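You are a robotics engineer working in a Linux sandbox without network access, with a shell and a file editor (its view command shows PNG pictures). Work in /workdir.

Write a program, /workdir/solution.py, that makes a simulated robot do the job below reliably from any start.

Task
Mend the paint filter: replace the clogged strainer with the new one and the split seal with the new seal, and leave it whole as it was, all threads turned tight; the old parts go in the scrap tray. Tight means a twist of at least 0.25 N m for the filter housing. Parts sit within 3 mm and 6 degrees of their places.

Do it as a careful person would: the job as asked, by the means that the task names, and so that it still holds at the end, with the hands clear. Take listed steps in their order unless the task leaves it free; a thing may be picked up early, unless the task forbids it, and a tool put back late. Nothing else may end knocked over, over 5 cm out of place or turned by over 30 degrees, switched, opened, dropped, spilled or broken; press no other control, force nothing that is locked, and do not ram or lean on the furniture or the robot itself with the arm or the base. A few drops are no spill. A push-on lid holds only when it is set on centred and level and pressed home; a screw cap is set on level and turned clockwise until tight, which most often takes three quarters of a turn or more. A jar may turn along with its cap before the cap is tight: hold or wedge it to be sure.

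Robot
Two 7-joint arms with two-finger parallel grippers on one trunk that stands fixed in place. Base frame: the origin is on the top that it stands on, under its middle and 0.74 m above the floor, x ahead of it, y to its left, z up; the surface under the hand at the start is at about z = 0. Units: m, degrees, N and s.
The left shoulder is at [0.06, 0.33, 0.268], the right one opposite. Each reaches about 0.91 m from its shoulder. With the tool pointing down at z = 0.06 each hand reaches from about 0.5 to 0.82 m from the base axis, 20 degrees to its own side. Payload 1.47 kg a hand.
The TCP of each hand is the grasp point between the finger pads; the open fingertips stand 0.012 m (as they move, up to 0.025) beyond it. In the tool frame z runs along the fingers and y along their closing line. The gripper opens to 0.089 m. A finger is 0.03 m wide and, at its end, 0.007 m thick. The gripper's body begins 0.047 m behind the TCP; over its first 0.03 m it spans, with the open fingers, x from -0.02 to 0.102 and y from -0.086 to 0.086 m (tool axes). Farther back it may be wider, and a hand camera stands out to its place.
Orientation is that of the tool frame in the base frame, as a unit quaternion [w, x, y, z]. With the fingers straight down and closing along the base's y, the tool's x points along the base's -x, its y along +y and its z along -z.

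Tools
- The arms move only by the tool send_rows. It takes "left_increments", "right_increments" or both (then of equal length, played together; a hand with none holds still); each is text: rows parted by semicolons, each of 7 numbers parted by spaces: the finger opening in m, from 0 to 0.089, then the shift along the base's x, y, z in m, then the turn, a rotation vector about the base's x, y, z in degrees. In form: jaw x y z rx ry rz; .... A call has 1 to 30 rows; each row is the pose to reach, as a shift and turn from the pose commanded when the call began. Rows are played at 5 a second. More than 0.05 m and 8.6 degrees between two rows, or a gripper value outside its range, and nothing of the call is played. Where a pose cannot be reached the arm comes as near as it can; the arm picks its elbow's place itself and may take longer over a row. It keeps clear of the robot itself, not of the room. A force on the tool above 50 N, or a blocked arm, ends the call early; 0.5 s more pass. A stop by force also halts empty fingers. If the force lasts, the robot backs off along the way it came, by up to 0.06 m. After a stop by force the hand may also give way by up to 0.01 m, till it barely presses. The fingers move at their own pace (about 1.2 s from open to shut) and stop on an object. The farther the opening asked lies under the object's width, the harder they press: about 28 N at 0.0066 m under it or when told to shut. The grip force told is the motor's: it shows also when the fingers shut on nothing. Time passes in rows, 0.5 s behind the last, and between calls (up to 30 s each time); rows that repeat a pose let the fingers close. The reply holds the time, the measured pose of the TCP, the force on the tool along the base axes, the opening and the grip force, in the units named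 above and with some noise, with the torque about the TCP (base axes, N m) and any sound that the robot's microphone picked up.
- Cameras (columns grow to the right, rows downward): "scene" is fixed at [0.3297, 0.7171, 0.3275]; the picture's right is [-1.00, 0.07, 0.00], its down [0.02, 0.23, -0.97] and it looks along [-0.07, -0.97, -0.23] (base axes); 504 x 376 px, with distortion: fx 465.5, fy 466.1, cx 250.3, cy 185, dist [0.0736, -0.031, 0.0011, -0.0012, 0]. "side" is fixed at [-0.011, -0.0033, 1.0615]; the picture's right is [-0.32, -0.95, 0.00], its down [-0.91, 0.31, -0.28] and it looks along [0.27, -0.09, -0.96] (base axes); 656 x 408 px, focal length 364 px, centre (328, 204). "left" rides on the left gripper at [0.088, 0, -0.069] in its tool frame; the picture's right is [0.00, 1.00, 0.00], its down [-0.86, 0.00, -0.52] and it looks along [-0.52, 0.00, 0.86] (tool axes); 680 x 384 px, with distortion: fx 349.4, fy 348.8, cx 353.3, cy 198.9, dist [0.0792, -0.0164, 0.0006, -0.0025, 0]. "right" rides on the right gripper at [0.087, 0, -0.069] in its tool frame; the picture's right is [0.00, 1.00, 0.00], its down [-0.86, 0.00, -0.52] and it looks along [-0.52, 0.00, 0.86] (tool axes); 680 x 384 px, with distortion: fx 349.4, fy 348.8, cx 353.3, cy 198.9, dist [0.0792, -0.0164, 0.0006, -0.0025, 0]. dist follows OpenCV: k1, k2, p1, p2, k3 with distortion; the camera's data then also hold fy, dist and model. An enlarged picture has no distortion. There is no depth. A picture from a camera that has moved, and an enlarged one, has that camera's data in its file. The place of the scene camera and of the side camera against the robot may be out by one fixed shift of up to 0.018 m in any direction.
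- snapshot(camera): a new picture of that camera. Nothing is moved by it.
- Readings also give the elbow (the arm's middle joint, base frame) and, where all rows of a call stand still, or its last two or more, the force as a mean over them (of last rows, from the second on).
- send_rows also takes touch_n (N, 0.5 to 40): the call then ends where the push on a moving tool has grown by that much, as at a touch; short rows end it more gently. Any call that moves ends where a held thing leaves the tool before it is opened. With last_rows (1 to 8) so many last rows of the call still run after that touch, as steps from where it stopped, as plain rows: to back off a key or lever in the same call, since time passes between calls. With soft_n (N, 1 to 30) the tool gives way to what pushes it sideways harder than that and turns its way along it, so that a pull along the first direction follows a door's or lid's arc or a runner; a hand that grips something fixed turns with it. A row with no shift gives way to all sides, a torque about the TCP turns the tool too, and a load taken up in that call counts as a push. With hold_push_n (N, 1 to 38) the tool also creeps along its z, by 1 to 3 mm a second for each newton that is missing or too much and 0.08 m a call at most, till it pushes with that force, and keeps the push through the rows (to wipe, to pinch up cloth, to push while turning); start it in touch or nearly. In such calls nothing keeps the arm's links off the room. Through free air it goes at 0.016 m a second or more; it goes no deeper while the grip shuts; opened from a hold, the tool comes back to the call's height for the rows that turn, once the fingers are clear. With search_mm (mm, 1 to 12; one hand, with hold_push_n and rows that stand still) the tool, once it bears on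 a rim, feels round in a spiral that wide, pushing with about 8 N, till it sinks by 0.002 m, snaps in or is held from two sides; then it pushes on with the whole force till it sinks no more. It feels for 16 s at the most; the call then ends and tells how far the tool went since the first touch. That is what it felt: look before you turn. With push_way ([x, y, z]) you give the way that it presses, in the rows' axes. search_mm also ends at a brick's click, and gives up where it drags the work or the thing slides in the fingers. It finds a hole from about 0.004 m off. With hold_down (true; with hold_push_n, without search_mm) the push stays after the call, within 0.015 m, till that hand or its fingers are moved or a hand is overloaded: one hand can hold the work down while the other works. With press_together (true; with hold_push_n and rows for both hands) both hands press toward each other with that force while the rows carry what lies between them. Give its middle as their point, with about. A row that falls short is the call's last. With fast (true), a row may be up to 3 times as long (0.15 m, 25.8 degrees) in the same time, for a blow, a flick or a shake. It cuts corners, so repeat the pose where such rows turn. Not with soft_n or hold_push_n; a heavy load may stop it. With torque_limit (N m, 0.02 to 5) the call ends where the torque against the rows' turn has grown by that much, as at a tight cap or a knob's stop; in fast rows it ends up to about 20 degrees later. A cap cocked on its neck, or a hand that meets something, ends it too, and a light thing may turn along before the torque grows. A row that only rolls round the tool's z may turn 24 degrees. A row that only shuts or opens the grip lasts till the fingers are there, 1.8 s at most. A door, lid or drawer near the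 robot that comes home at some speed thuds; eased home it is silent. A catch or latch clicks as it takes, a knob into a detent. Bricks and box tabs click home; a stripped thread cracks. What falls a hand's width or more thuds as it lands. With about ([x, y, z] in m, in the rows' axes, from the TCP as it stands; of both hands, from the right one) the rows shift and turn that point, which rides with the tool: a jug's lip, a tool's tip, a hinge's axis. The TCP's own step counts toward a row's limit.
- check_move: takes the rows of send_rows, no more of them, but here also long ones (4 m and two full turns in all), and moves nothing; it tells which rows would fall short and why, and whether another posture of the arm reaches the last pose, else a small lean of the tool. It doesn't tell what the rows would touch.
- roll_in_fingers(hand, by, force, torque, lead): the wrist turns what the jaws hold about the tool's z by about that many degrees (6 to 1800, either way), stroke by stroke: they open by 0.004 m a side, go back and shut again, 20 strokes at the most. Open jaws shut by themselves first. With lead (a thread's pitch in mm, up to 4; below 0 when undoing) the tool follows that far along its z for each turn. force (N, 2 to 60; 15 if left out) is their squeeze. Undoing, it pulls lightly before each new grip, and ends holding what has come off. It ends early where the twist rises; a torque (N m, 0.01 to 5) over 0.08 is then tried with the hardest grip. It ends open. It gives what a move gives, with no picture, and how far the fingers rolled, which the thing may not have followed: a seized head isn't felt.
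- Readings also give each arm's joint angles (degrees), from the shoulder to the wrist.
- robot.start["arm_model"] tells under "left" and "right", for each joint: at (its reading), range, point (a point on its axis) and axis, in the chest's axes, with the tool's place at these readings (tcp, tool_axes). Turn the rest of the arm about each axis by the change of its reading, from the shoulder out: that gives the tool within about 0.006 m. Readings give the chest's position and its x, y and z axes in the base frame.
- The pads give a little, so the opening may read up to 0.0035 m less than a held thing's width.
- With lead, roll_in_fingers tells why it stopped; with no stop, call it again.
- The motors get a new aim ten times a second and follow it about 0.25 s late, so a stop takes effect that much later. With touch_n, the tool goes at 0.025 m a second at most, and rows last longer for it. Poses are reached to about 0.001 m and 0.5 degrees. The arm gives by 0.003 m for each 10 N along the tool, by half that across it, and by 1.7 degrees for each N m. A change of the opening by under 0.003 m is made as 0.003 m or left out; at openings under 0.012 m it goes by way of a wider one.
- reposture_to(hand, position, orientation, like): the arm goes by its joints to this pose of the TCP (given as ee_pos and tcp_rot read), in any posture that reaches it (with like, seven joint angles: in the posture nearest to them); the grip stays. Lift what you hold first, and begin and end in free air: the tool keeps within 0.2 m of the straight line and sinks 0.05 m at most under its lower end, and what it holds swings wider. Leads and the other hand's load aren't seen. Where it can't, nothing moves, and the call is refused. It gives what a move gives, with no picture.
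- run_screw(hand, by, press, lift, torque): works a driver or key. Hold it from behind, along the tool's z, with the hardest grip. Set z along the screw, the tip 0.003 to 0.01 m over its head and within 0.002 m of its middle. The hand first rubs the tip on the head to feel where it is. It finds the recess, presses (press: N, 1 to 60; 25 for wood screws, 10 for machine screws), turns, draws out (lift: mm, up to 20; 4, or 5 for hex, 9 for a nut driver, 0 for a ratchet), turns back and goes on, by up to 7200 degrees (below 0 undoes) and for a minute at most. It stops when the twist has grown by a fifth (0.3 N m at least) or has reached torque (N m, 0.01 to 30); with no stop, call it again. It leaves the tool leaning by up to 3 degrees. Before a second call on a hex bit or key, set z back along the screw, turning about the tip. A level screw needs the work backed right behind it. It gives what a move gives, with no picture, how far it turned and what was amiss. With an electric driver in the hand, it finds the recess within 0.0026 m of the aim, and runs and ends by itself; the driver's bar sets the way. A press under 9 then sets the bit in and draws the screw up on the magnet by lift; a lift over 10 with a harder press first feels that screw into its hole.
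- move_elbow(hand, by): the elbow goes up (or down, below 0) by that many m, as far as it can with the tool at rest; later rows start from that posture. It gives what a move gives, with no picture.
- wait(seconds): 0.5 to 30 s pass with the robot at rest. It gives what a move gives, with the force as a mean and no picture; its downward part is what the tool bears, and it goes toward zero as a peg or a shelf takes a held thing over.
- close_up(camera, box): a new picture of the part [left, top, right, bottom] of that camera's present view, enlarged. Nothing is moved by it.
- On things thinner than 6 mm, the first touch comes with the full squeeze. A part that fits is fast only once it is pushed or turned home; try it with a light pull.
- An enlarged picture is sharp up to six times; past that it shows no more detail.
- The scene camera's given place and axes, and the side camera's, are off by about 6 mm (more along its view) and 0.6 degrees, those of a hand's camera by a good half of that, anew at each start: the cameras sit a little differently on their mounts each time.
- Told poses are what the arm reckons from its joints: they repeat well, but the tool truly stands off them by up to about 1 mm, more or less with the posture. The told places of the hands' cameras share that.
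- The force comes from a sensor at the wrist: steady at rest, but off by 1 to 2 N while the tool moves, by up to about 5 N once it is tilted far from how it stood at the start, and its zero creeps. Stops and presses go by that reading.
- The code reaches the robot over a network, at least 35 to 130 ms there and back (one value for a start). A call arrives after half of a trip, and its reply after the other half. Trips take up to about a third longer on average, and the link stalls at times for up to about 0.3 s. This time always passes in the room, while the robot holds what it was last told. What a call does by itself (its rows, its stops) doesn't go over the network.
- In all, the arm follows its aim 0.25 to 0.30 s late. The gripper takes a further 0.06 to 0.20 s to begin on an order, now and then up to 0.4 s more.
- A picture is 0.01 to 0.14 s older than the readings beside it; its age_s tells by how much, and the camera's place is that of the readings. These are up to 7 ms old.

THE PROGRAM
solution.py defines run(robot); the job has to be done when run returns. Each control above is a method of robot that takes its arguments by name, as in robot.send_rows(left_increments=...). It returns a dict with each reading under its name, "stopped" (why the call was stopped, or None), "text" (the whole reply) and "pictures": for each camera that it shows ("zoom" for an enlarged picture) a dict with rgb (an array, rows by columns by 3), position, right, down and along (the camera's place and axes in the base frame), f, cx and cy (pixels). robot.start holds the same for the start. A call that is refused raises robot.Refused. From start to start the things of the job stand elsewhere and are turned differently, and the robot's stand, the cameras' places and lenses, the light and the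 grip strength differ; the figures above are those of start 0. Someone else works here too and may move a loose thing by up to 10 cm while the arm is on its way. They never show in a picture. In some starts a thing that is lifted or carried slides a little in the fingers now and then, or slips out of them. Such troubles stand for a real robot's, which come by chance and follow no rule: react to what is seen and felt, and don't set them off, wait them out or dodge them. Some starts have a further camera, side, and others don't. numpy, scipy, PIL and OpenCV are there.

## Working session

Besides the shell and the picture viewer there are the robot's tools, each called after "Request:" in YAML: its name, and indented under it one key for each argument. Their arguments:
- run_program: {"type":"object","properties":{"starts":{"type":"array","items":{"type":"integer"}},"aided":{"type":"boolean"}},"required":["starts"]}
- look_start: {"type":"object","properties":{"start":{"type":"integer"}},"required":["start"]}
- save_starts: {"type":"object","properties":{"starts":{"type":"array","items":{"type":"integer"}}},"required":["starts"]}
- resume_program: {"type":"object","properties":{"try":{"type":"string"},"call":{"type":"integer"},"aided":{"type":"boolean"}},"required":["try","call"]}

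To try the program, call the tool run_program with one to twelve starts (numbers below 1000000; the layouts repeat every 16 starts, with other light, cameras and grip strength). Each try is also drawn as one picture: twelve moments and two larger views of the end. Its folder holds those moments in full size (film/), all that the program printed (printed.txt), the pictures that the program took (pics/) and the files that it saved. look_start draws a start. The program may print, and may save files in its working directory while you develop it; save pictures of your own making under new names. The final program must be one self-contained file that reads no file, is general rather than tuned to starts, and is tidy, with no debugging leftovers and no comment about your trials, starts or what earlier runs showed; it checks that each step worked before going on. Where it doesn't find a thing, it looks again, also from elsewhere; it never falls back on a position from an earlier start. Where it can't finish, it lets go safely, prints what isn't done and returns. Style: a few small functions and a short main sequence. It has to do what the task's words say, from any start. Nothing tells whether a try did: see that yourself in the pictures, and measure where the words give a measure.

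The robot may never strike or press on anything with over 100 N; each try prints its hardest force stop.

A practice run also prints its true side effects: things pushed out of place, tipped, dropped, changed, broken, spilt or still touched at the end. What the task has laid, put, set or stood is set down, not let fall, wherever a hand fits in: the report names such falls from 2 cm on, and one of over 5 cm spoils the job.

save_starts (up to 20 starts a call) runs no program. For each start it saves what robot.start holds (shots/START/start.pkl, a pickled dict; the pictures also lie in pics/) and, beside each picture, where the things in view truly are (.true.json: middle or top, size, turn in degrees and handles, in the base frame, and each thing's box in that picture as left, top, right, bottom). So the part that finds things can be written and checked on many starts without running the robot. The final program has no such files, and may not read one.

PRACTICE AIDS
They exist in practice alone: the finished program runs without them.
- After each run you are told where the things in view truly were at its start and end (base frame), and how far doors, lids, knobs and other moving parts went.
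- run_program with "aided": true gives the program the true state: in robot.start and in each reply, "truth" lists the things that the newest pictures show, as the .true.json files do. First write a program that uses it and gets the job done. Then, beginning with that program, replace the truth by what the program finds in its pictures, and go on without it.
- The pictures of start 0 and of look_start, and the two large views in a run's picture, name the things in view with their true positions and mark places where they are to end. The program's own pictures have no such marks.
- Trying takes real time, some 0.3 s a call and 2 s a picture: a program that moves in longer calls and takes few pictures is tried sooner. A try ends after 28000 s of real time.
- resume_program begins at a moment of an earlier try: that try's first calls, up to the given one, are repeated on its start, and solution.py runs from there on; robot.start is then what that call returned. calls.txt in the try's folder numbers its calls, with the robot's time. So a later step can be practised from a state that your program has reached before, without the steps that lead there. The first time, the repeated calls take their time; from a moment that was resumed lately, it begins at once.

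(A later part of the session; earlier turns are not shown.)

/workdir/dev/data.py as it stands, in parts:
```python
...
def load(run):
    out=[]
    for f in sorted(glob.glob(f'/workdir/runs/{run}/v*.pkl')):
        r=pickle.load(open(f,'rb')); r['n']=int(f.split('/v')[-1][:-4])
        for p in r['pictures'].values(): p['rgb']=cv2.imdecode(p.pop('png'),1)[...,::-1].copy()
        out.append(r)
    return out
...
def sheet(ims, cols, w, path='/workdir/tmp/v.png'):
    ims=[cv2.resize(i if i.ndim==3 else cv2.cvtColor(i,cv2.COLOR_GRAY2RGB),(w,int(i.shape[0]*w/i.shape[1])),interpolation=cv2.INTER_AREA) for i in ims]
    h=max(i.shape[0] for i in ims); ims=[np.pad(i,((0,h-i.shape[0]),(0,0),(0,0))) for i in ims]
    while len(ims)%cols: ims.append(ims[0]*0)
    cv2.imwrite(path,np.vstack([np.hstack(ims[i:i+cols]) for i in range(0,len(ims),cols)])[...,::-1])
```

Request:
run_program:
  starts: [0,2,11,14]
  aided: true

```text
start 0: the program ran to its end; ended at 58 s after 45 calls; force stops 0; side effects: none; picture: runs/012_start0/film.png
truly, at the start (base frame, m): new seal middle [0.158, -0.12, 0.005], turned -99.0 degrees; new strainer middle [0.338, -0.218, 0.035], turned -60.0 degrees; filter housing middle [0.25, -0.22, 0.117], turned -90.0 degrees; split seal middle [0.25, -0.22, 0.056], turned -90.0 degrees; scrap tray top [0.16, 0.12, 0.004], turned -90.0 degrees; leaflet middle [0.538, 0.039, 0.133], turned -93.0 degrees; scrap tray middle [0.16, 0.12, 0.018], turned -90.0 degrees
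truly, at the end (base frame, m): new seal middle [0.158, -0.12, 0.005], turned -99.0 degrees; new strainer middle [0.338, -0.218, 0.035], turned -60.0 degrees; filter housing middle [0.25, -0.22, 0.117], turned -90.0 degrees; split seal middle [0.25, -0.22, 0.056], turned -90.0 degrees; scrap tray top [0.16, 0.12, 0.004], turned -90.0 degrees; leaflet middle [0.538, 0.039, 0.133], turned -93.0 degrees

start 2: the program ran to its end; ended at 62 s after 45 calls; force stops 0; side effects: none; picture: runs/012_start2/film.png
truly, at the start (base frame, m): new seal middle [0.456, 0.297, 0.005], turned 96.0 degrees; new strainer middle [0.476, 0.183, 0.035], turned -28.0 degrees; filter housing middle [0.375, 0.092, 0.117], turned -135.0 degrees; split seal middle [0.375, 0.092, 0.056], turned -135.0 degrees; scrap tray top [0.551, 0.396, 0.004], turned -135.0 degrees; scrap tray middle [0.551, 0.396, 0.018], turned -135.0 degrees
truly, at the end (base frame, m): new seal middle [0.456, 0.297, 0.005], turned 96.0 degrees; new strainer middle [0.476, 0.183, 0.035], turned -28.0 degrees; filter housing middle [0.375, 0.092, 0.117], turned -135.0 degrees; split seal middle [0.375, 0.092, 0.056], turned -135.0 degrees; scrap tray top [0.551, 0.396, 0.004], turned -135.0 degrees; leaflet middle [0.701, 0.088, 0.133], turned -127.0 degrees; scrap tray middle [0.551, 0.396, 0.018], turned -135.0 degrees

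start 11: the program ran to its end; ended at 60 s after 45 calls; force stops 0; side effects: none; picture: runs/012_start11/film.png
truly, at the start (base frame, m): new seal middle [0.382, 0.05, 0.005], turned 55.0 degrees; new strainer middle [0.376, -0.23, 0.035], turned 21.0 degrees; filter housing middle [0.403, -0.12, 0.117], turned -45.0 degrees; split seal middle [0.403, -0.12, 0.056], turned -45.0 degrees; scrap tray top [0.214, -0.035, 0.004], turned -59.0 degrees; leaflet middle [0.465, 0.2, 0.133], turned -50.0 degrees
truly, at the end (base frame, m): new seal middle [0.382, 0.05, 0.005], turned 55.0 degrees; new strainer middle [0.376, -0.23, 0.035], turned 21.0 degrees; filter housing middle [0.403, -0.12, 0.117], turned -45.0 degrees; split seal middle [0.403, -0.12, 0.056], turned -45.0 degrees; scrap tray top [0.214, -0.035, 0.004], turned -59.0 degrees; scrap tray middle [0.214, -0.035, 0.018], turned -59.0 degrees

start 14: the program ran to its end; ended at 59 s after 45 calls; force stops 0; side effects: none; picture: runs/012_start14/film.png
truly, at the start (base frame, m): new seal middle [0.556, 0.144, 0.005], turned -56.0 degrees; new strainer middle [0.335, -0.177, 0.035], turned -99.0 degrees; filter housing middle [0.52, 0.05, 0.117], turned 0.0 degrees; split seal middle [0.52, 0.05, 0.056], turned 0.0 degrees; scrap tray top [0.18, -0.04, 0.004], turned 0.0 degrees; leaflet middle [0.421, 0.341, 0.133], turned -1.0 degrees
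truly, at the end (base frame, m): new seal middle [0.556, 0.144, 0.005], turned -56.0 degrees; new strainer middle [0.335, -0.177, 0.035], turned -99.0 degrees; filter housing middle [0.52, 0.05, 0.117], turned 0.0 degrees; split seal middle [0.52, 0.05, 0.056], turned 0.0 degrees; scrap tray top [0.18, -0.04, 0.004], turned 0.0 degrees; scrap tray middle [0.18, -0.04, 0.018], turned 0.0 degrees
```

```bash
cd /workdir/runs; cat > ../dev/lg.sh <<'E'
#!/bin/bash
grep -v " snap " /workdir/runs/$1/log.txt | sed -E -e 's/reposture_to \[.(left|right)., \[[^]]*\], \[[^]]*\], \[[^]]*\]\]/repo \1/' -e 's/([0-9]\.[0-9]{4})[0-9]+/\1/g' -e 's/0\.0000/0/g' -e 's/send_rows/rows/' -e "s/the force on the tool changed by as much as was asked.*/TOUCH/" -e 's/stopped: //'
E
chmod +x ../dev/lg.sh; ../dev/lg.sh 012_start0 | sed -e 's/F=.*q=/q=/' | cut -c1-260; grep -h -E "REFUSED|stop|reach" 012_start{2,11,14}/log.txt | sed -E 's/\{.*\}//' | cut -c1-300
```

```text
#1 t=1.3 rows ['0.089 0 0 0.0910 0 0 0 /3'] p=[0.3873, -0.0553, 0.4196] q=[46, 9, 4, 74, -1, 97, -130] 
#2 t=2.8 repo left p=[0.3596, 0.1803, 0.42] q=[26, -25, 0, 109, 0, 96, -136] 
#3 t=3.8 rows ['0.089 0 0 0.0693 0 0 0 /2'] p=[0.4352, -0.4999, 0.42] q=[-71, -14, 39, 96, 9, 95, 148] 
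#4 t=6.4 repo right p=[0.3597, -0.1802, 0.4199] q=[24, -25, 2, 109, 1, 96, 134] 
#5 t=7.5 repo left p=[0.3597, 0.1796, 0.4202] q=[27, -24, 0, 109, 0, 96, -150] 
#7 t=9.9 repo left p=[0.3598, 0.1797, 0.4199] q=[26, -24, 1, 109, 0, 96, -75] 
#9 t=12.2 repo left p=[0.3598, 0.1798, 0.4197] q=[25, -24, 1, 109, 0, 96, -1] 
#11 t=14.6 repo left p=[0.3597, 0.18, 0.4203] q=[25, -24, 1, 109, 0, 96, 74] 
#13 t=16.9 repo left p=[0.3599, 0.1801, 0.4199] q=[26, -25, 1, 109, 0, 96, 150] 
#15 t=18.1 repo right p=[0.3601, -0.1804, 0.4198] q=[26, -25, 0, 109, 0, 96, 150] 
#17 t=20.4 repo right p=[0.3608, -0.1803, 0.4198] q=[28, -24, -1, 109, 0, 96, 75] 
#19 t=22.8 repo right p=[0.3599, -0.1795, 0.4201] q=[28, -24, -1, 109, 0, 96, 0] 
#21 t=25.1 repo right p=[0.36, -0.1799, 0.4199] q=[28, -25, -1, 109, 0, 95, -75] 
#23 t=27.5 repo right p=[0.3601, -0.1799, 0.4197] q=[27, -25, 0, 109, 0, 96, -150] 
#25 t=31.4 repo right p=[0.1906, -0.556, 0.6397] q=[34, 1, -98, 35, 2, 145, -2] 
#26 t=33.1 repo left p=[0.2493, -0.221, 0.2992] q=[70, 22, 1, 76, -1, 82, 135] 
#28 t=35.7 repo left p=[0.2502, -0.22, 0.2996] q=[69, 22, 2, 77, -1, 82, 45] 
#30 t=38.4 repo left p=[0.2498, -0.2203, 0.2995] q=[67, 21, 5, 77, -2, 81, -44] 
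#32 t=41.0 repo left p=[0.2496, -0.22, 0.3001] q=[70, 21, 1, 77, 0, 81, -135] 
#34 t=42.6 repo left p=[0.1575, -0.12, 0.2605] q=[72, -3, 5, 115, 0, 68, -135] 
#35 t=44.2 repo left p=[0.1579, -0.1203, 0.2197] q=[70, -1, 7, 120, 0, 62, -90] 
#37 t=48.6 repo left p=[0.158, -0.1197, 0.2204] q=[65, -1, 13, 120, 0, 62, 90] 
#39 t=49.5 rows ['0.089 0 0 0.0396 0 0 0 /1'] p=[0.1577, -0.1198, 0.2596] q=[64, -3, 13, 115, 1, 68, 90] 
#40 t=51.3 repo left p=[0.3383, -0.218, 0.2598] q=[62, 29, 1, 73, -1, 78, 90] 
#41 t=52.2 repo left p=[0.3382, -0.2186, 0.2195] q=[62, 29, 1, 79, -1, 72, 90] 
#43 t=56.6 repo left p=[0.3383, -0.2178, 0.2198] q=[61, 29, 2, 79, -1, 72, -89] 
#45 t=57.7 rows ['0.089 0 0 0.0402 0 0 0 /2'] p=[0.3378, -0.2176, 0.2598] q=[61, 29, 3, 73, -1, 78, -89] 
```

Request:
run_program:
  starts: [17,19,4,21,22,7,8,9,10,12,13,15]
  aided: true

```text
start 17: the program ran to its end; ended at 60 s after 45 calls; force stops 0; side effects: none; picture: runs/013_start17/film.png
truly, at the start (base frame, m): new seal middle [0.585, -0.059, 0.005], turned 26.0 degrees; new strainer middle [0.349, 0.003, 0.035], turned -29.0 degrees; filter housing middle [0.57, 0.05, 0.117], turned 0.0 degrees; split seal middle [0.57, 0.05, 0.056], turned 0.0 degrees; scrap tray top [0.23, -0.04, 0.004], turned 0.0 degrees
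truly, at the end (base frame, m): new seal middle [0.585, -0.059, 0.005], turned 26.0 degrees; new strainer middle [0.349, 0.003, 0.035], turned -29.0 degrees; filter housing middle [0.57, 0.05, 0.117], turned 0.0 degrees; split seal middle [0.57, 0.05, 0.056], turned 0.0 degrees; scrap tray top [0.23, -0.04, 0.004], turned 0.0 degrees; scrap tray middle [0.23, -0.04, 0.018], turned 0.0 degrees; leaflet middle [0.721, 0.194, 0.235], turned -36.0 degrees

start 19: the program ran to its end; ended at 57 s after 45 calls; force stops 0; side effects: none; picture: runs/013_start19/film.png
truly, at the start (base frame, m): new seal middle [0.283, -0.075, 0.005], turned -53.0 degrees; new strainer middle [0.157, -0.093, 0.035], turned -43.0 degrees; filter housing middle [0.25, -0.22, 0.117], turned -90.0 degrees; split seal middle [0.25, -0.22, 0.056], turned -90.0 degrees; scrap tray top [0.16, 0.12, 0.004], turned -90.0 degrees; leaflet middle [0.496, -0.028, 0.133], turned -89.0 degrees
truly, at the end (base frame, m): new seal middle [0.283, -0.075, 0.005], turned -53.0 degrees; new strainer middle [0.157, -0.093, 0.035], turned -43.0 degrees; filter housing middle [0.25, -0.22, 0.117], turned -90.0 degrees; split seal middle [0.25, -0.22, 0.056], turned -90.0 degrees; scrap tray top [0.16, 0.12, 0.004], turned -90.0 degrees; scrap tray middle [0.16, 0.12, 0.018], turned -90.0 degrees; leaflet middle [0.496, -0.028, 0.133], turned -89.0 degrees

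start 4: the program ran to its end; ended at 59 s after 45 calls; force stops 0; side effects: none; picture: runs/013_start4/film.png
truly, at the start (base frame, m): new seal middle [0.514, 0.173, 0.005], turned 148.0 degrees; new strainer middle [0.415, 0.195, 0.035], turned 124.0 degrees; filter housing middle [0.375, 0.092, 0.117], turned -135.0 degrees; split seal middle [0.375, 0.092, 0.056], turned -135.0 degrees; scrap tray top [0.38, 0.379, 0.004], turned -35.0 degrees; scrap tray middle [0.38, 0.379, 0.018], turned -35.0 degrees; leaflet middle [0.715, 0.08, 0.133], turned -120.0 degrees
truly, at the end (base frame, m): new seal middle [0.514, 0.173, 0.005], turned 148.0 degrees; new strainer middle [0.415, 0.195, 0.035], turned 124.0 degrees; filter housing middle [0.375, 0.092, 0.117], turned -135.0 degrees; split seal middle [0.375, 0.092, 0.056], turned -135.0 degrees; scrap tray top [0.38, 0.379, 0.004], turned -35.0 degrees; scrap tray middle [0.38, 0.379, 0.018], turned -35.0 degrees; leaflet middle [0.715, 0.08, 0.133], turned -120.0 degrees

start 21: the program ran to its end; ended at 62 s after 45 calls; force stops 0; side effects: none; picture: runs/013_start21/film.png
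truly, at the start (base frame, m): new seal middle [0.282, 0.211, 0.005], turned -27.0 degrees; new strainer middle [0.528, 0.148, 0.035], turned -92.0 degrees; filter housing middle [0.375, 0.092, 0.117], turned -135.0 degrees; split seal middle [0.375, 0.092, 0.056], turned -135.0 degrees; scrap tray top [0.424, 0.398, 0.004], turned -25.0 degrees; scrap tray middle [0.424, 0.398, 0.018], turned -25.0 degrees; leaflet middle [0.645, 0.071, 0.133], turned -134.0 degrees
truly, at the end (base frame, m): new seal middle [0.282, 0.211, 0.005], turned -27.0 degrees; new strainer middle [0.528, 0.148, 0.035], turned -92.0 degrees; filter housing middle [0.375, 0.092, 0.117], turned -135.0 degrees; split seal middle [0.375, 0.092, 0.056], turned -135.0 degrees; scrap tray top [0.424, 0.398, 0.004], turned -25.0 degrees; leaflet middle [0.645, 0.071, 0.133], turned -134.0 degrees; scrap tray middle [0.424, 0.398, 0.018], turned -25.0 degrees

start 22: the program ran to its end; ended at 63 s after 45 calls; force stops 0; side effects: none; picture: runs/013_start22/film.png
truly, at the start (base frame, m): new seal middle [0.166, -0.197, 0.005], turned -152.0 degrees; new strainer middle [0.362, -0.073, 0.035], turned -121.0 degrees; filter housing middle [0.25, -0.22, 0.117], turned -90.0 degrees; split seal middle [0.25, -0.22, 0.056], turned -90.0 degrees; scrap tray top [0.16, 0.12, 0.004], turned -90.0 degrees; leaflet middle [0.533, -0.11, 0.133], turned -81.0 degrees
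truly, at the end (base frame, m): new seal middle [0.166, -0.197, 0.005], turned -152.0 degrees; new strainer middle [0.362, -0.073, 0.035], turned -121.0 degrees; filter housing middle [0.25, -0.22, 0.117], turned -90.0 degrees; split seal middle [0.25, -0.22, 0.056], turned -90.0 degrees; scrap tray top [0.16, 0.12, 0.004], turned -90.0 degrees; leaflet middle [0.533, -0.11, 0.133], turned -81.0 degrees; scrap tray middle [0.16, 0.12, 0.018], turned -90.0 degrees

start 7: the program ran to its end; ended at 59 s after 45 calls; force stops 0; side effects: none; picture: runs/013_start7/film.png
truly, at the start (base frame, m): new seal middle [0.37, 0.21, 0.005], turned -18.0 degrees; new strainer middle [0.466, 0.002, 0.035], turned 56.0 degrees; filter housing middle [0.375, 0.092, 0.117], turned -135.0 degrees; split seal middle [0.375, 0.092, 0.056], turned -135.0 degrees; scrap tray top [0.551, 0.396, 0.004], turned -135.0 degrees; scrap tray middle [0.551, 0.396, 0.018], turned -135.0 degrees
truly, at the end (base frame, m): new seal middle [0.37, 0.21, 0.005], turned -18.0 degrees; new strainer middle [0.466, 0.002, 0.035], turned 56.0 degrees; filter housing middle [0.375, 0.092, 0.117], turned -135.0 degrees; split seal middle [0.375, 0.092, 0.056], turned -135.0 degrees; scrap tray top [0.551, 0.396, 0.004], turned -135.0 degrees; leaflet middle [0.722, 0.12, 0.133], turned -135.0 degrees

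start 8: the program ran to its end; ended at 58 s after 45 calls; force stops 0; side effects: none; picture: runs/013_start8/film.png
truly, at the start (base frame, m): new seal middle [0.45, 0.015, 0.005], turned -160.0 degrees; new strainer middle [0.423, 0.266, 0.035], turned 136.0 degrees; filter housing middle [0.375, 0.092, 0.117], turned -135.0 degrees; split seal middle [0.375, 0.092, 0.056], turned -135.0 degrees; scrap tray top [0.541, 0.207, 0.004], turned -31.0 degrees
truly, at the end (base frame, m): new seal middle [0.45, 0.015, 0.005], turned -160.0 degrees; new strainer middle [0.423, 0.266, 0.035], turned 136.0 degrees; filter housing middle [0.375, 0.092, 0.117], turned -135.0 degrees; split seal middle [0.375, 0.092, 0.056], turned -135.0 degrees; scrap tray top [0.541, 0.207, 0.004], turned -31.0 degrees; scrap tray middle [0.541, 0.207, 0.018], turned -31.0 degrees; leaflet middle [0.712, 0.062, 0.133], turned -133.0 degrees

start 9: the program ran to its end; ended at 59 s after 45 calls; force stops 0; side effects: none; picture: runs/013_start9/film.png
truly, at the start (base frame, m): new seal middle [0.409, 0.119, 0.005], turned -58.0 degrees; new strainer middle [0.451, 0.044, 0.035], turned -110.0 degrees; filter housing middle [0.52, 0.05, 0.117], turned 0.0 degrees; split seal middle [0.52, 0.05, 0.056], turned 0.0 degrees; scrap tray top [0.18, -0.04, 0.004], turned 0.0 degrees; leaflet middle [0.402, 0.332, 0.133], turned -3.0 degrees
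truly, at the end (base frame, m): new seal middle [0.409, 0.119, 0.005], turned -58.0 degrees; new strainer middle [0.451, 0.044, 0.035], turned -110.0 degrees; filter housing middle [0.52, 0.05, 0.117], turned 0.0 degrees; split seal middle [0.52, 0.05, 0.056], turned 0.0 degrees; scrap tray top [0.18, -0.04, 0.004], turned 0.0 degrees; leaflet middle [0.402, 0.332, 0.133], turned -3.0 degrees; scrap tray middle [0.18, -0.04, 0.018], turned 0.0 degrees

start 10: the program ran to its end; ended at 60 s after 45 calls; force stops 0; side effects: none; picture: runs/013_start10/film.png
truly, at the start (base frame, m): new seal middle [0.219, -0.035, 0.005], turned 63.0 degrees; new strainer middle [0.319, -0.189, 0.035], turned 66.0 degrees; filter housing middle [0.25, -0.22, 0.117], turned -90.0 degrees; split seal middle [0.25, -0.22, 0.056], turned -90.0 degrees; scrap tray top [0.16, 0.12, 0.004], turned -90.0 degrees; leaflet middle [0.509, -0.142, 0.133], turned -85.0 degrees
truly, at the end (base frame, m): new seal middle [0.219, -0.035, 0.005], turned 63.0 degrees; new strainer middle [0.319, -0.189, 0.035], turned 66.0 degrees; filter housing middle [0.25, -0.22, 0.117], turned -90.0 degrees; split seal middle [0.25, -0.22, 0.056], turned -90.0 degrees; scrap tray top [0.16, 0.12, 0.004], turned -90.0 degrees; leaflet middle [0.509, -0.142, 0.133], turned -85.0 degrees; scrap tray middle [0.16, 0.12, 0.018], turned -90.0 degrees

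start 12: the program ran to its end; ended at 63 s after 45 calls; force stops 0; side effects: none; picture: runs/013_start12/film.png
truly, at the start (base frame, m): new seal middle [0.33, -0.036, 0.005], turned -1.0 degrees; new strainer middle [0.37, -0.148, 0.035], turned -133.0 degrees; filter housing middle [0.3, -0.17, 0.117], turned -90.0 degrees; split seal middle [0.3, -0.17, 0.056], turned -90.0 degrees; scrap tray top [0.154, 0.035, 0.004], turned -7.0 degrees; leaflet middle [0.517, 0.075, 0.133], turned -86.0 degrees; scrap tray middle [0.154, 0.035, 0.018], turned -7.0 degrees
truly, at the end (base frame, m): new seal middle [0.33, -0.036, 0.005], turned -1.0 degrees; new strainer middle [0.37, -0.148, 0.035], turned -133.0 degrees; filter housing middle [0.3, -0.17, 0.117], turned -90.0 degrees; split seal middle [0.3, -0.17, 0.056], turned -90.0 degrees; scrap tray top [0.154, 0.035, 0.004], turned -7.0 degrees; leaflet middle [0.517, 0.075, 0.133], turned -86.0 degrees; scrap tray middle [0.154, 0.035, 0.018], turned -7.0 degrees

start 13: the program ran to its end; ended at 59 s after 45 calls; force stops 0; side effects: none; picture: runs/013_start13/film.png
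truly, at the start (base frame, m): new seal middle [0.374, 0.039, 0.005], turned -134.0 degrees; new strainer middle [0.607, -0.044, 0.035], turned -73.0 degrees; filter housing middle [0.57, 0.05, 0.117], turned 0.0 degrees; split seal middle [0.57, 0.05, 0.056], turned 0.0 degrees; scrap tray top [0.385, -0.113, 0.004], turned -24.0 degrees; scrap tray middle [0.385, -0.113, 0.018], turned -24.0 degrees; leaflet middle [0.488, 0.335, 0.133], turned -3.0 degrees
truly, at the end (base frame, m): new seal middle [0.374, 0.039, 0.005], turned -134.0 degrees; new strainer middle [0.607, -0.044, 0.035], turned -73.0 degrees; filter housing middle [0.57, 0.05, 0.117], turned 0.0 degrees; split seal middle [0.57, 0.05, 0.056], turned 0.0 degrees; scrap tray top [0.385, -0.113, 0.004], turned -24.0 degrees; scrap tray middle [0.385, -0.113, 0.018], turned -24.0 degrees; leaflet middle [0.488, 0.335, 0.133], turned -3.0 degrees

start 15: the program ran to its end; ended at 57 s after 45 calls; force stops 0; side effects: none; picture: runs/013_start15/film.png
truly, at the start (base frame, m): new seal middle [0.339, 0.068, 0.005], turned 24.0 degrees; new strainer middle [0.434, 0.14, 0.035], turned -127.0 degrees; filter housing middle [0.47, 0.05, 0.117], turned 0.0 degrees; split seal middle [0.47, 0.05, 0.056], turned 0.0 degrees; scrap tray top [0.176, -0.072, 0.004], turned -18.0 degrees; leaflet middle [0.358, 0.327, 0.133], turned 5.0 degrees
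truly, at the end (base frame, m): new seal middle [0.339, 0.068, 0.005], turned 24.0 degrees; new strainer middle [0.434, 0.14, 0.035], turned -127.0 degrees; filter housing middle [0.47, 0.05, 0.117], turned 0.0 degrees; split seal middle [0.47, 0.05, 0.056], turned 0.0 degrees; scrap tray top [0.176, -0.072, 0.004], turned -18.0 degrees; leaflet middle [0.358, 0.327, 0.133], turned 5.0 degrees; scrap tray middle [0.176, -0.072, 0.018], turned -18.0 degrees
```

```bash
cd /workdir; ls; ls dev runs; cat dev/collect.py; cat dev/wrap.py; cat dev/data.py; cat dev/lg.sh
```

```text
dev
pics
runs
shots
solution.py
start0
tmp
dev:
collect.py
data.py
grid.py
lg.sh
wrap.py
x.sh
xlib.py

runs:
002_start5
003_start5
004_start5
005_start5
006_start5
007_start5
008_start5
009_start5
010_start5
011_start0
011_start1
011_start2
011_start3
011_start4
011_start5
011_start6
011_start7
012_start0
012_start11
012_start14
012_start2
013_start10
013_start12
013_start13
013_start15
013_start17
013_start19
013_start21
013_start22
013_start4
013_start7
013_start8
013_start9
import cv2
import numpy as np
from scipy import optimize
from scipy.spatial.transform import Rotation

def pointing_down(heading):
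    return Rotation.from_euler("z", heading + 180, degrees=True) * Rotation.from_quat([0, 1, 0, 0])
def wrap(a): return (a + 180) % 360 - 180

class Hand:
    def __init__(self, robot, side):
        self.robot, self.side, self.reply = robot, side, robot.start
        self.model = robot.start["arm_model"][side]
        self.base = np.array(self.model["point"][0][:2])
        self.sense = self.model["axis"][0][2]
        self.jaw = 0.089
    def read(self, n): return np.array(self.reply[f"{self.side}_{n}"])
    def bearing(self, p): return np.degrees(np.arctan2(p[1] - self.base[1], p[0] - self.base[0]))
    def tool_pose(self, joints):
        turn, shift = np.eye(3), np.array(self.robot.start["chest position"])
        for axis, point, at, angle in zip(self.model["axis"], self.model["point"], self.model["at"], joints):
            step = cv2.Rodrigues(np.array(axis) / np.linalg.norm(axis) * np.radians(angle - at))[0]
            shift, turn = shift + turn @ (point - step @ point), turn @ step
        return turn @ self.model["tcp"] + shift, Rotation.from_matrix(turn @ np.transpose(self.model["tool_axes"]))
    def posture(self, p, turn):
        def miss(x):
            at, lie = self.tool_pose(np.insert(x, 2, 0))
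            return np.r_[at - p, 0.2 * (lie * turn.inv()).as_rotvec()]
        x = turn.apply([1, 0, 0]); b = self.bearing(p)
        guess = [self.sense * b, 0, 100, 0, 80, -self.sense * wrap(np.degrees(np.arctan2(x[1], x[0])) - b)]
        return np.insert(optimize.least_squares(miss, guess).x, 2, 0)
    def transit(self, p, turn, q=None):
        q = self.posture(np.array(p), turn) if q is None else q
        try: self.reply = self.robot.reposture_to(hand=self.side, position=[float(v) for v in p], orientation=turn.as_quat(scalar_first=True).tolist(), like=[float(v) for v in q])
        except self.robot.Refused: return False
        return not self.reply['stopped']
    def go(self, p, twist): return self.transit(p, pointing_down(self.bearing(p) + twist))
    def lift(self, z):
        d = z - self.read('ee_pos')[2]; n = int(abs(d) / 0.04) + 1
        self.reply = self.robot.send_rows(**{f"{self.side}_increments": ";".join(f"0.089 0 0 {d*(i+1)/n:.5f} 0 0 0" for i in range(n))})
    def twist(self): return -self.sense * self.read("joint angles")[6]
    def ring(self, p, twists):
        for t in sorted(twists, reverse=bool(self.twist() > 0)):
            if self.go(p, t): self.robot.snapshot(camera=self.side)

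def run(robot):
    L, R = Hand(robot, "left"), Hand(robot, "right")
    for h in sorted([L, R], key=lambda h: h.read('ee_pos')[1] * np.sign(h.base[1])):
        h.lift(0.42)
        h.go([0.36, 0.18 * np.sign(h.base[1]), 0.42], 135 * np.sign(h.twist()))
    for h in (L, R):
        h.ring([0.36, 0.18 * np.sign(h.base[1]), 0.42], [-150, -75, 0, 75, 150])
    T = {k: np.array(v['centre']) for k, v in robot.truth.items()}
    a = -60 if np.linalg.norm(T['filter housing'][:2] - R.base) < 0.35 else 0
    q = [70, 0, a - 70, 35, 0, 145, 0]
    R.transit(*R.tool_pose(q), q)
    L.ring([*T['filter housing'][:2], 0.30], [-135, -45, 45, 135])
    for n in ('new seal', 'new strainer'):
        L.go([*T[n][:2], 0.26], L.twist())
        L.ring([*T[n][:2], 0.22], [-90, 90])
        L.lift(0.26)


# ---- development wrapper ----
import pickle as _pickle, time as _time, builtins as _b
class _Spy:
    def __init__(s, robot):
        s._r = robot; s.start = robot.start; s.Refused = robot.Refused; s.n = 0; s.f = open('log.txt', 'w'); s.truth = {}
        s.keep('start', robot.start)
    def keep(s, name, r):
        if 'truth' in r:
            t = r['truth']; t = t['things'] if isinstance(t, dict) else t
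            s.truth.update({th['name']: th for th in t if 'centre' in th})
        if r.get('pictures'):
            q = dict(r); q['pictures'] = {k: {a: b for a, b in v.items() if a != 'rgb'} | {'png': cv2.imencode('.png', v['rgb'][..., ::-1])[1]} for k, v in r['pictures'].items()}
            _pickle.dump(q, open(f'v{s.n:03d}.pkl', 'wb'))
    def __getattr__(s, name):
        def call(**k):
            s.n += 1
            a = {x: (y.split(';')[-1].strip() + f' /{y.count(";") + 1}' if x.endswith('increments') else y) for x, y in k.items()}
            try: r = getattr(s._r, name)(**k)
            except s.Refused as e:
                s.f.write(f'#{s.n} {name} {a} REFUSED {e}\n'); s.f.flush(); raise
            h = k.get('hand') or ('right' if 'right_increments' in k or k.get('camera') == 'right' else 'left')
            extra = ' | '.join(l for l in r['text'].split('\n') if not l.startswith(('left_', 'right_', 'chest', 'clock', 'stops so', 'left joints', 'right joints')))
            if name == 'snapshot': s.f.write(f'#{s.n} snap {k["camera"]}\n')
            elif h + '_ee_pos' in r:
                s.f.write(f"#{s.n} t={r['clock']} {name} {list(a.values())} p={r[h+'_ee_pos']} F={r[h+'_contact_force']} Tz={r[h+'_torque'][2]} gap={r[h+'_finger_gap']} g={r[h+'_grip_force']} q={[round(v) for v in r[h+'_joint angles']]} {extra}\n")
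            else: s.f.write(f'#{s.n} {name} {a} {extra}\n')
            s.f.flush(); s.keep(name, r)
            return r
        return call
_run = run
def run(robot):
    global SPY
    SPY = _Spy(robot)
    def both(*a):
        _b.print(*a); SPY.f.write('>> ' + ' '.join(map(str, a)) + '\n'); SPY.f.flush()
    globals()['print'] = both
    _run(SPY)
def dbg(*a):
    SPY.f.write('.. ' + ' '.join(str(np.round(x, 4)) if isinstance(x, (np.ndarray, float, np.floating)) else str(x) for x in a) + '\n'); SPY.f.flush()
import pickle, glob, cv2, numpy as np
def load(run):
    out=[]
    for f in sorted(glob.glob(f'/workdir/runs/{run}/v*.pkl')):
        r=pickle.load(open(f,'rb')); r['n']=int(f.split('/v')[-1][:-4])
        for p in r['pictures'].values(): p['rgb']=cv2.imdecode(p.pop('png'),1)[...,::-1].copy()
        out.append(r)
    return out
def truth(r):
    t=r.get('truth',[]); t=t['things'] if isinstance(t,dict) else t
    return {th['name']:th for th in t if 'centre' in th}
def sheet(ims, cols, w, path='/workdir/tmp/v.png'):
    ims=[cv2.resize(i if i.ndim==3 else cv2.cvtColor(i,cv2.COLOR_GRAY2RGB),(w,int(i.shape[0]*w/i.shape[1])),interpolation=cv2.INTER_AREA) for i in ims]
    h=max(i.shape[0] for i in ims); ims=[np.pad(i,((0,h-i.shape[0]),(0,0),(0,0))) for i in ims]
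    while len(ims)%cols: ims.append(ims[0]*0)
    cv2.imwrite(path,np.vstack([np.hstack(ims[i:i+cols]) for i in range(0,len(ims),cols)])[...,::-1])
#!/bin/bash
grep -v " snap " /workdir/runs/$1/log.txt | sed -E -e 's/reposture_to \[.(left|right)., \[[^]]*\], \[[^]]*\], \[[^]]*\]\]/repo \1/' -e 's/([0-9]\.[0-9]{4})[0-9]+/\1/g' -e 's/0\.0000/0/g' -e 's/send_rows/rows/' -e "s/the force on the tool changed by as much as was asked.*/TOUCH/" -e 's/stopped: //'
```

```bash
cd /workdir; grep -l -i "refused\|out of reach" runs/013_*/log.txt runs/012_*/log.txt; ls runs/013_start17; du -sh runs; df -h /workdir | tail -1; cat start0/pics/000_left.json; cat shots/0/pics/*left*.true.json | head -80
```

```text
calls.txt
film
film.png
log.txt
pics
printed.txt
solution.py
v000.pkl
v006.pkl
v008.pkl
v010.pkl
v012.pkl
v014.pkl
v016.pkl
v018.pkl
v020.pkl
v022.pkl
v024.pkl
v027.pkl
v029.pkl
v031.pkl
v033.pkl
v036.pkl
v038.pkl
v042.pkl
v044.pkl
551M	runs
/dev/vda        252G  2.0G   80G   3% /
{"position": [0.299, -0.0549, 0.3974], "right": [0.0022, 1.0, 0.0013], "down": [0.8557, -0.0025, 0.5175], "along": [0.5175, -0.0, -0.8557], "f": 349.4, "cx": 353.3, "cy": 198.9, "fy": 348.8, "dist": [0.0792, -0.0164, 0.0006, -0.0025, 0], "model": "radial", "age_s": 0.022}{"time_s": 0.0, "things": [{"name": "new seal", "centre": [0.158, -0.12, 0.005], "size": [0.052, 0.052, 0.009], "yaw": -99.0, "tilt": 0, "foot_top_z": [0.0, 0.009]}, {"name": "new strainer", "centre": [0.338, -0.218, 0.035], "size": [0.026, 0.026, 0.07], "yaw": -60.0, "tilt": 0, "foot_top_z": [0.0, 0.07], "box": [127, 1, 197, 47]}, {"name": "filter housing", "centre": [0.25, -0.22, 0.117], "size": [0.05, 0.05, 0.114], "yaw": -90.0, "tilt": 0, "foot_top_z": [0.06, 0.174]}, {"name": "split seal", "centre": [0.25, -0.22, 0.056], "size":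 [0.052, 0.052, 0.009], "yaw": -90.0, "tilt": 0, "foot_top_z": [0.051, 0.06]}, {"name": "scrap tray", "top": [0.16, 0.12, 0.004], "size": [0.15, 0.12], "yaw": -90.0}, {"name": "leaflet", "centre": [0.538, 0.039, 0.133], "size": [0.42, 0.193, 0.265], "yaw": -93.0, "tilt": 0, "foot_top_z": [0.0, 0.265], "box": [186, 112, 720, 407]}, {"name": "scrap tray", "centre": [0.16, 0.12, 0.018], "size": [0.16, 0.13, 0.035], "yaw": -90.0, "tilt": 0, "foot_top_z": [0.0, 0.035]}]}
```

```bash
cd /workdir/dev; cat > /tmp/a.py <<'E'
import sys; sys.path.insert(0,'/workdir/dev')
from data import *
R=load(sys.argv[1])
ims=[p['rgb'] for r in R[1:] for p in r['pictures'].values()]
sheet(ims,4,480)
E
python3 /tmp/a.py 012_start0
```

```text
(no output)
```

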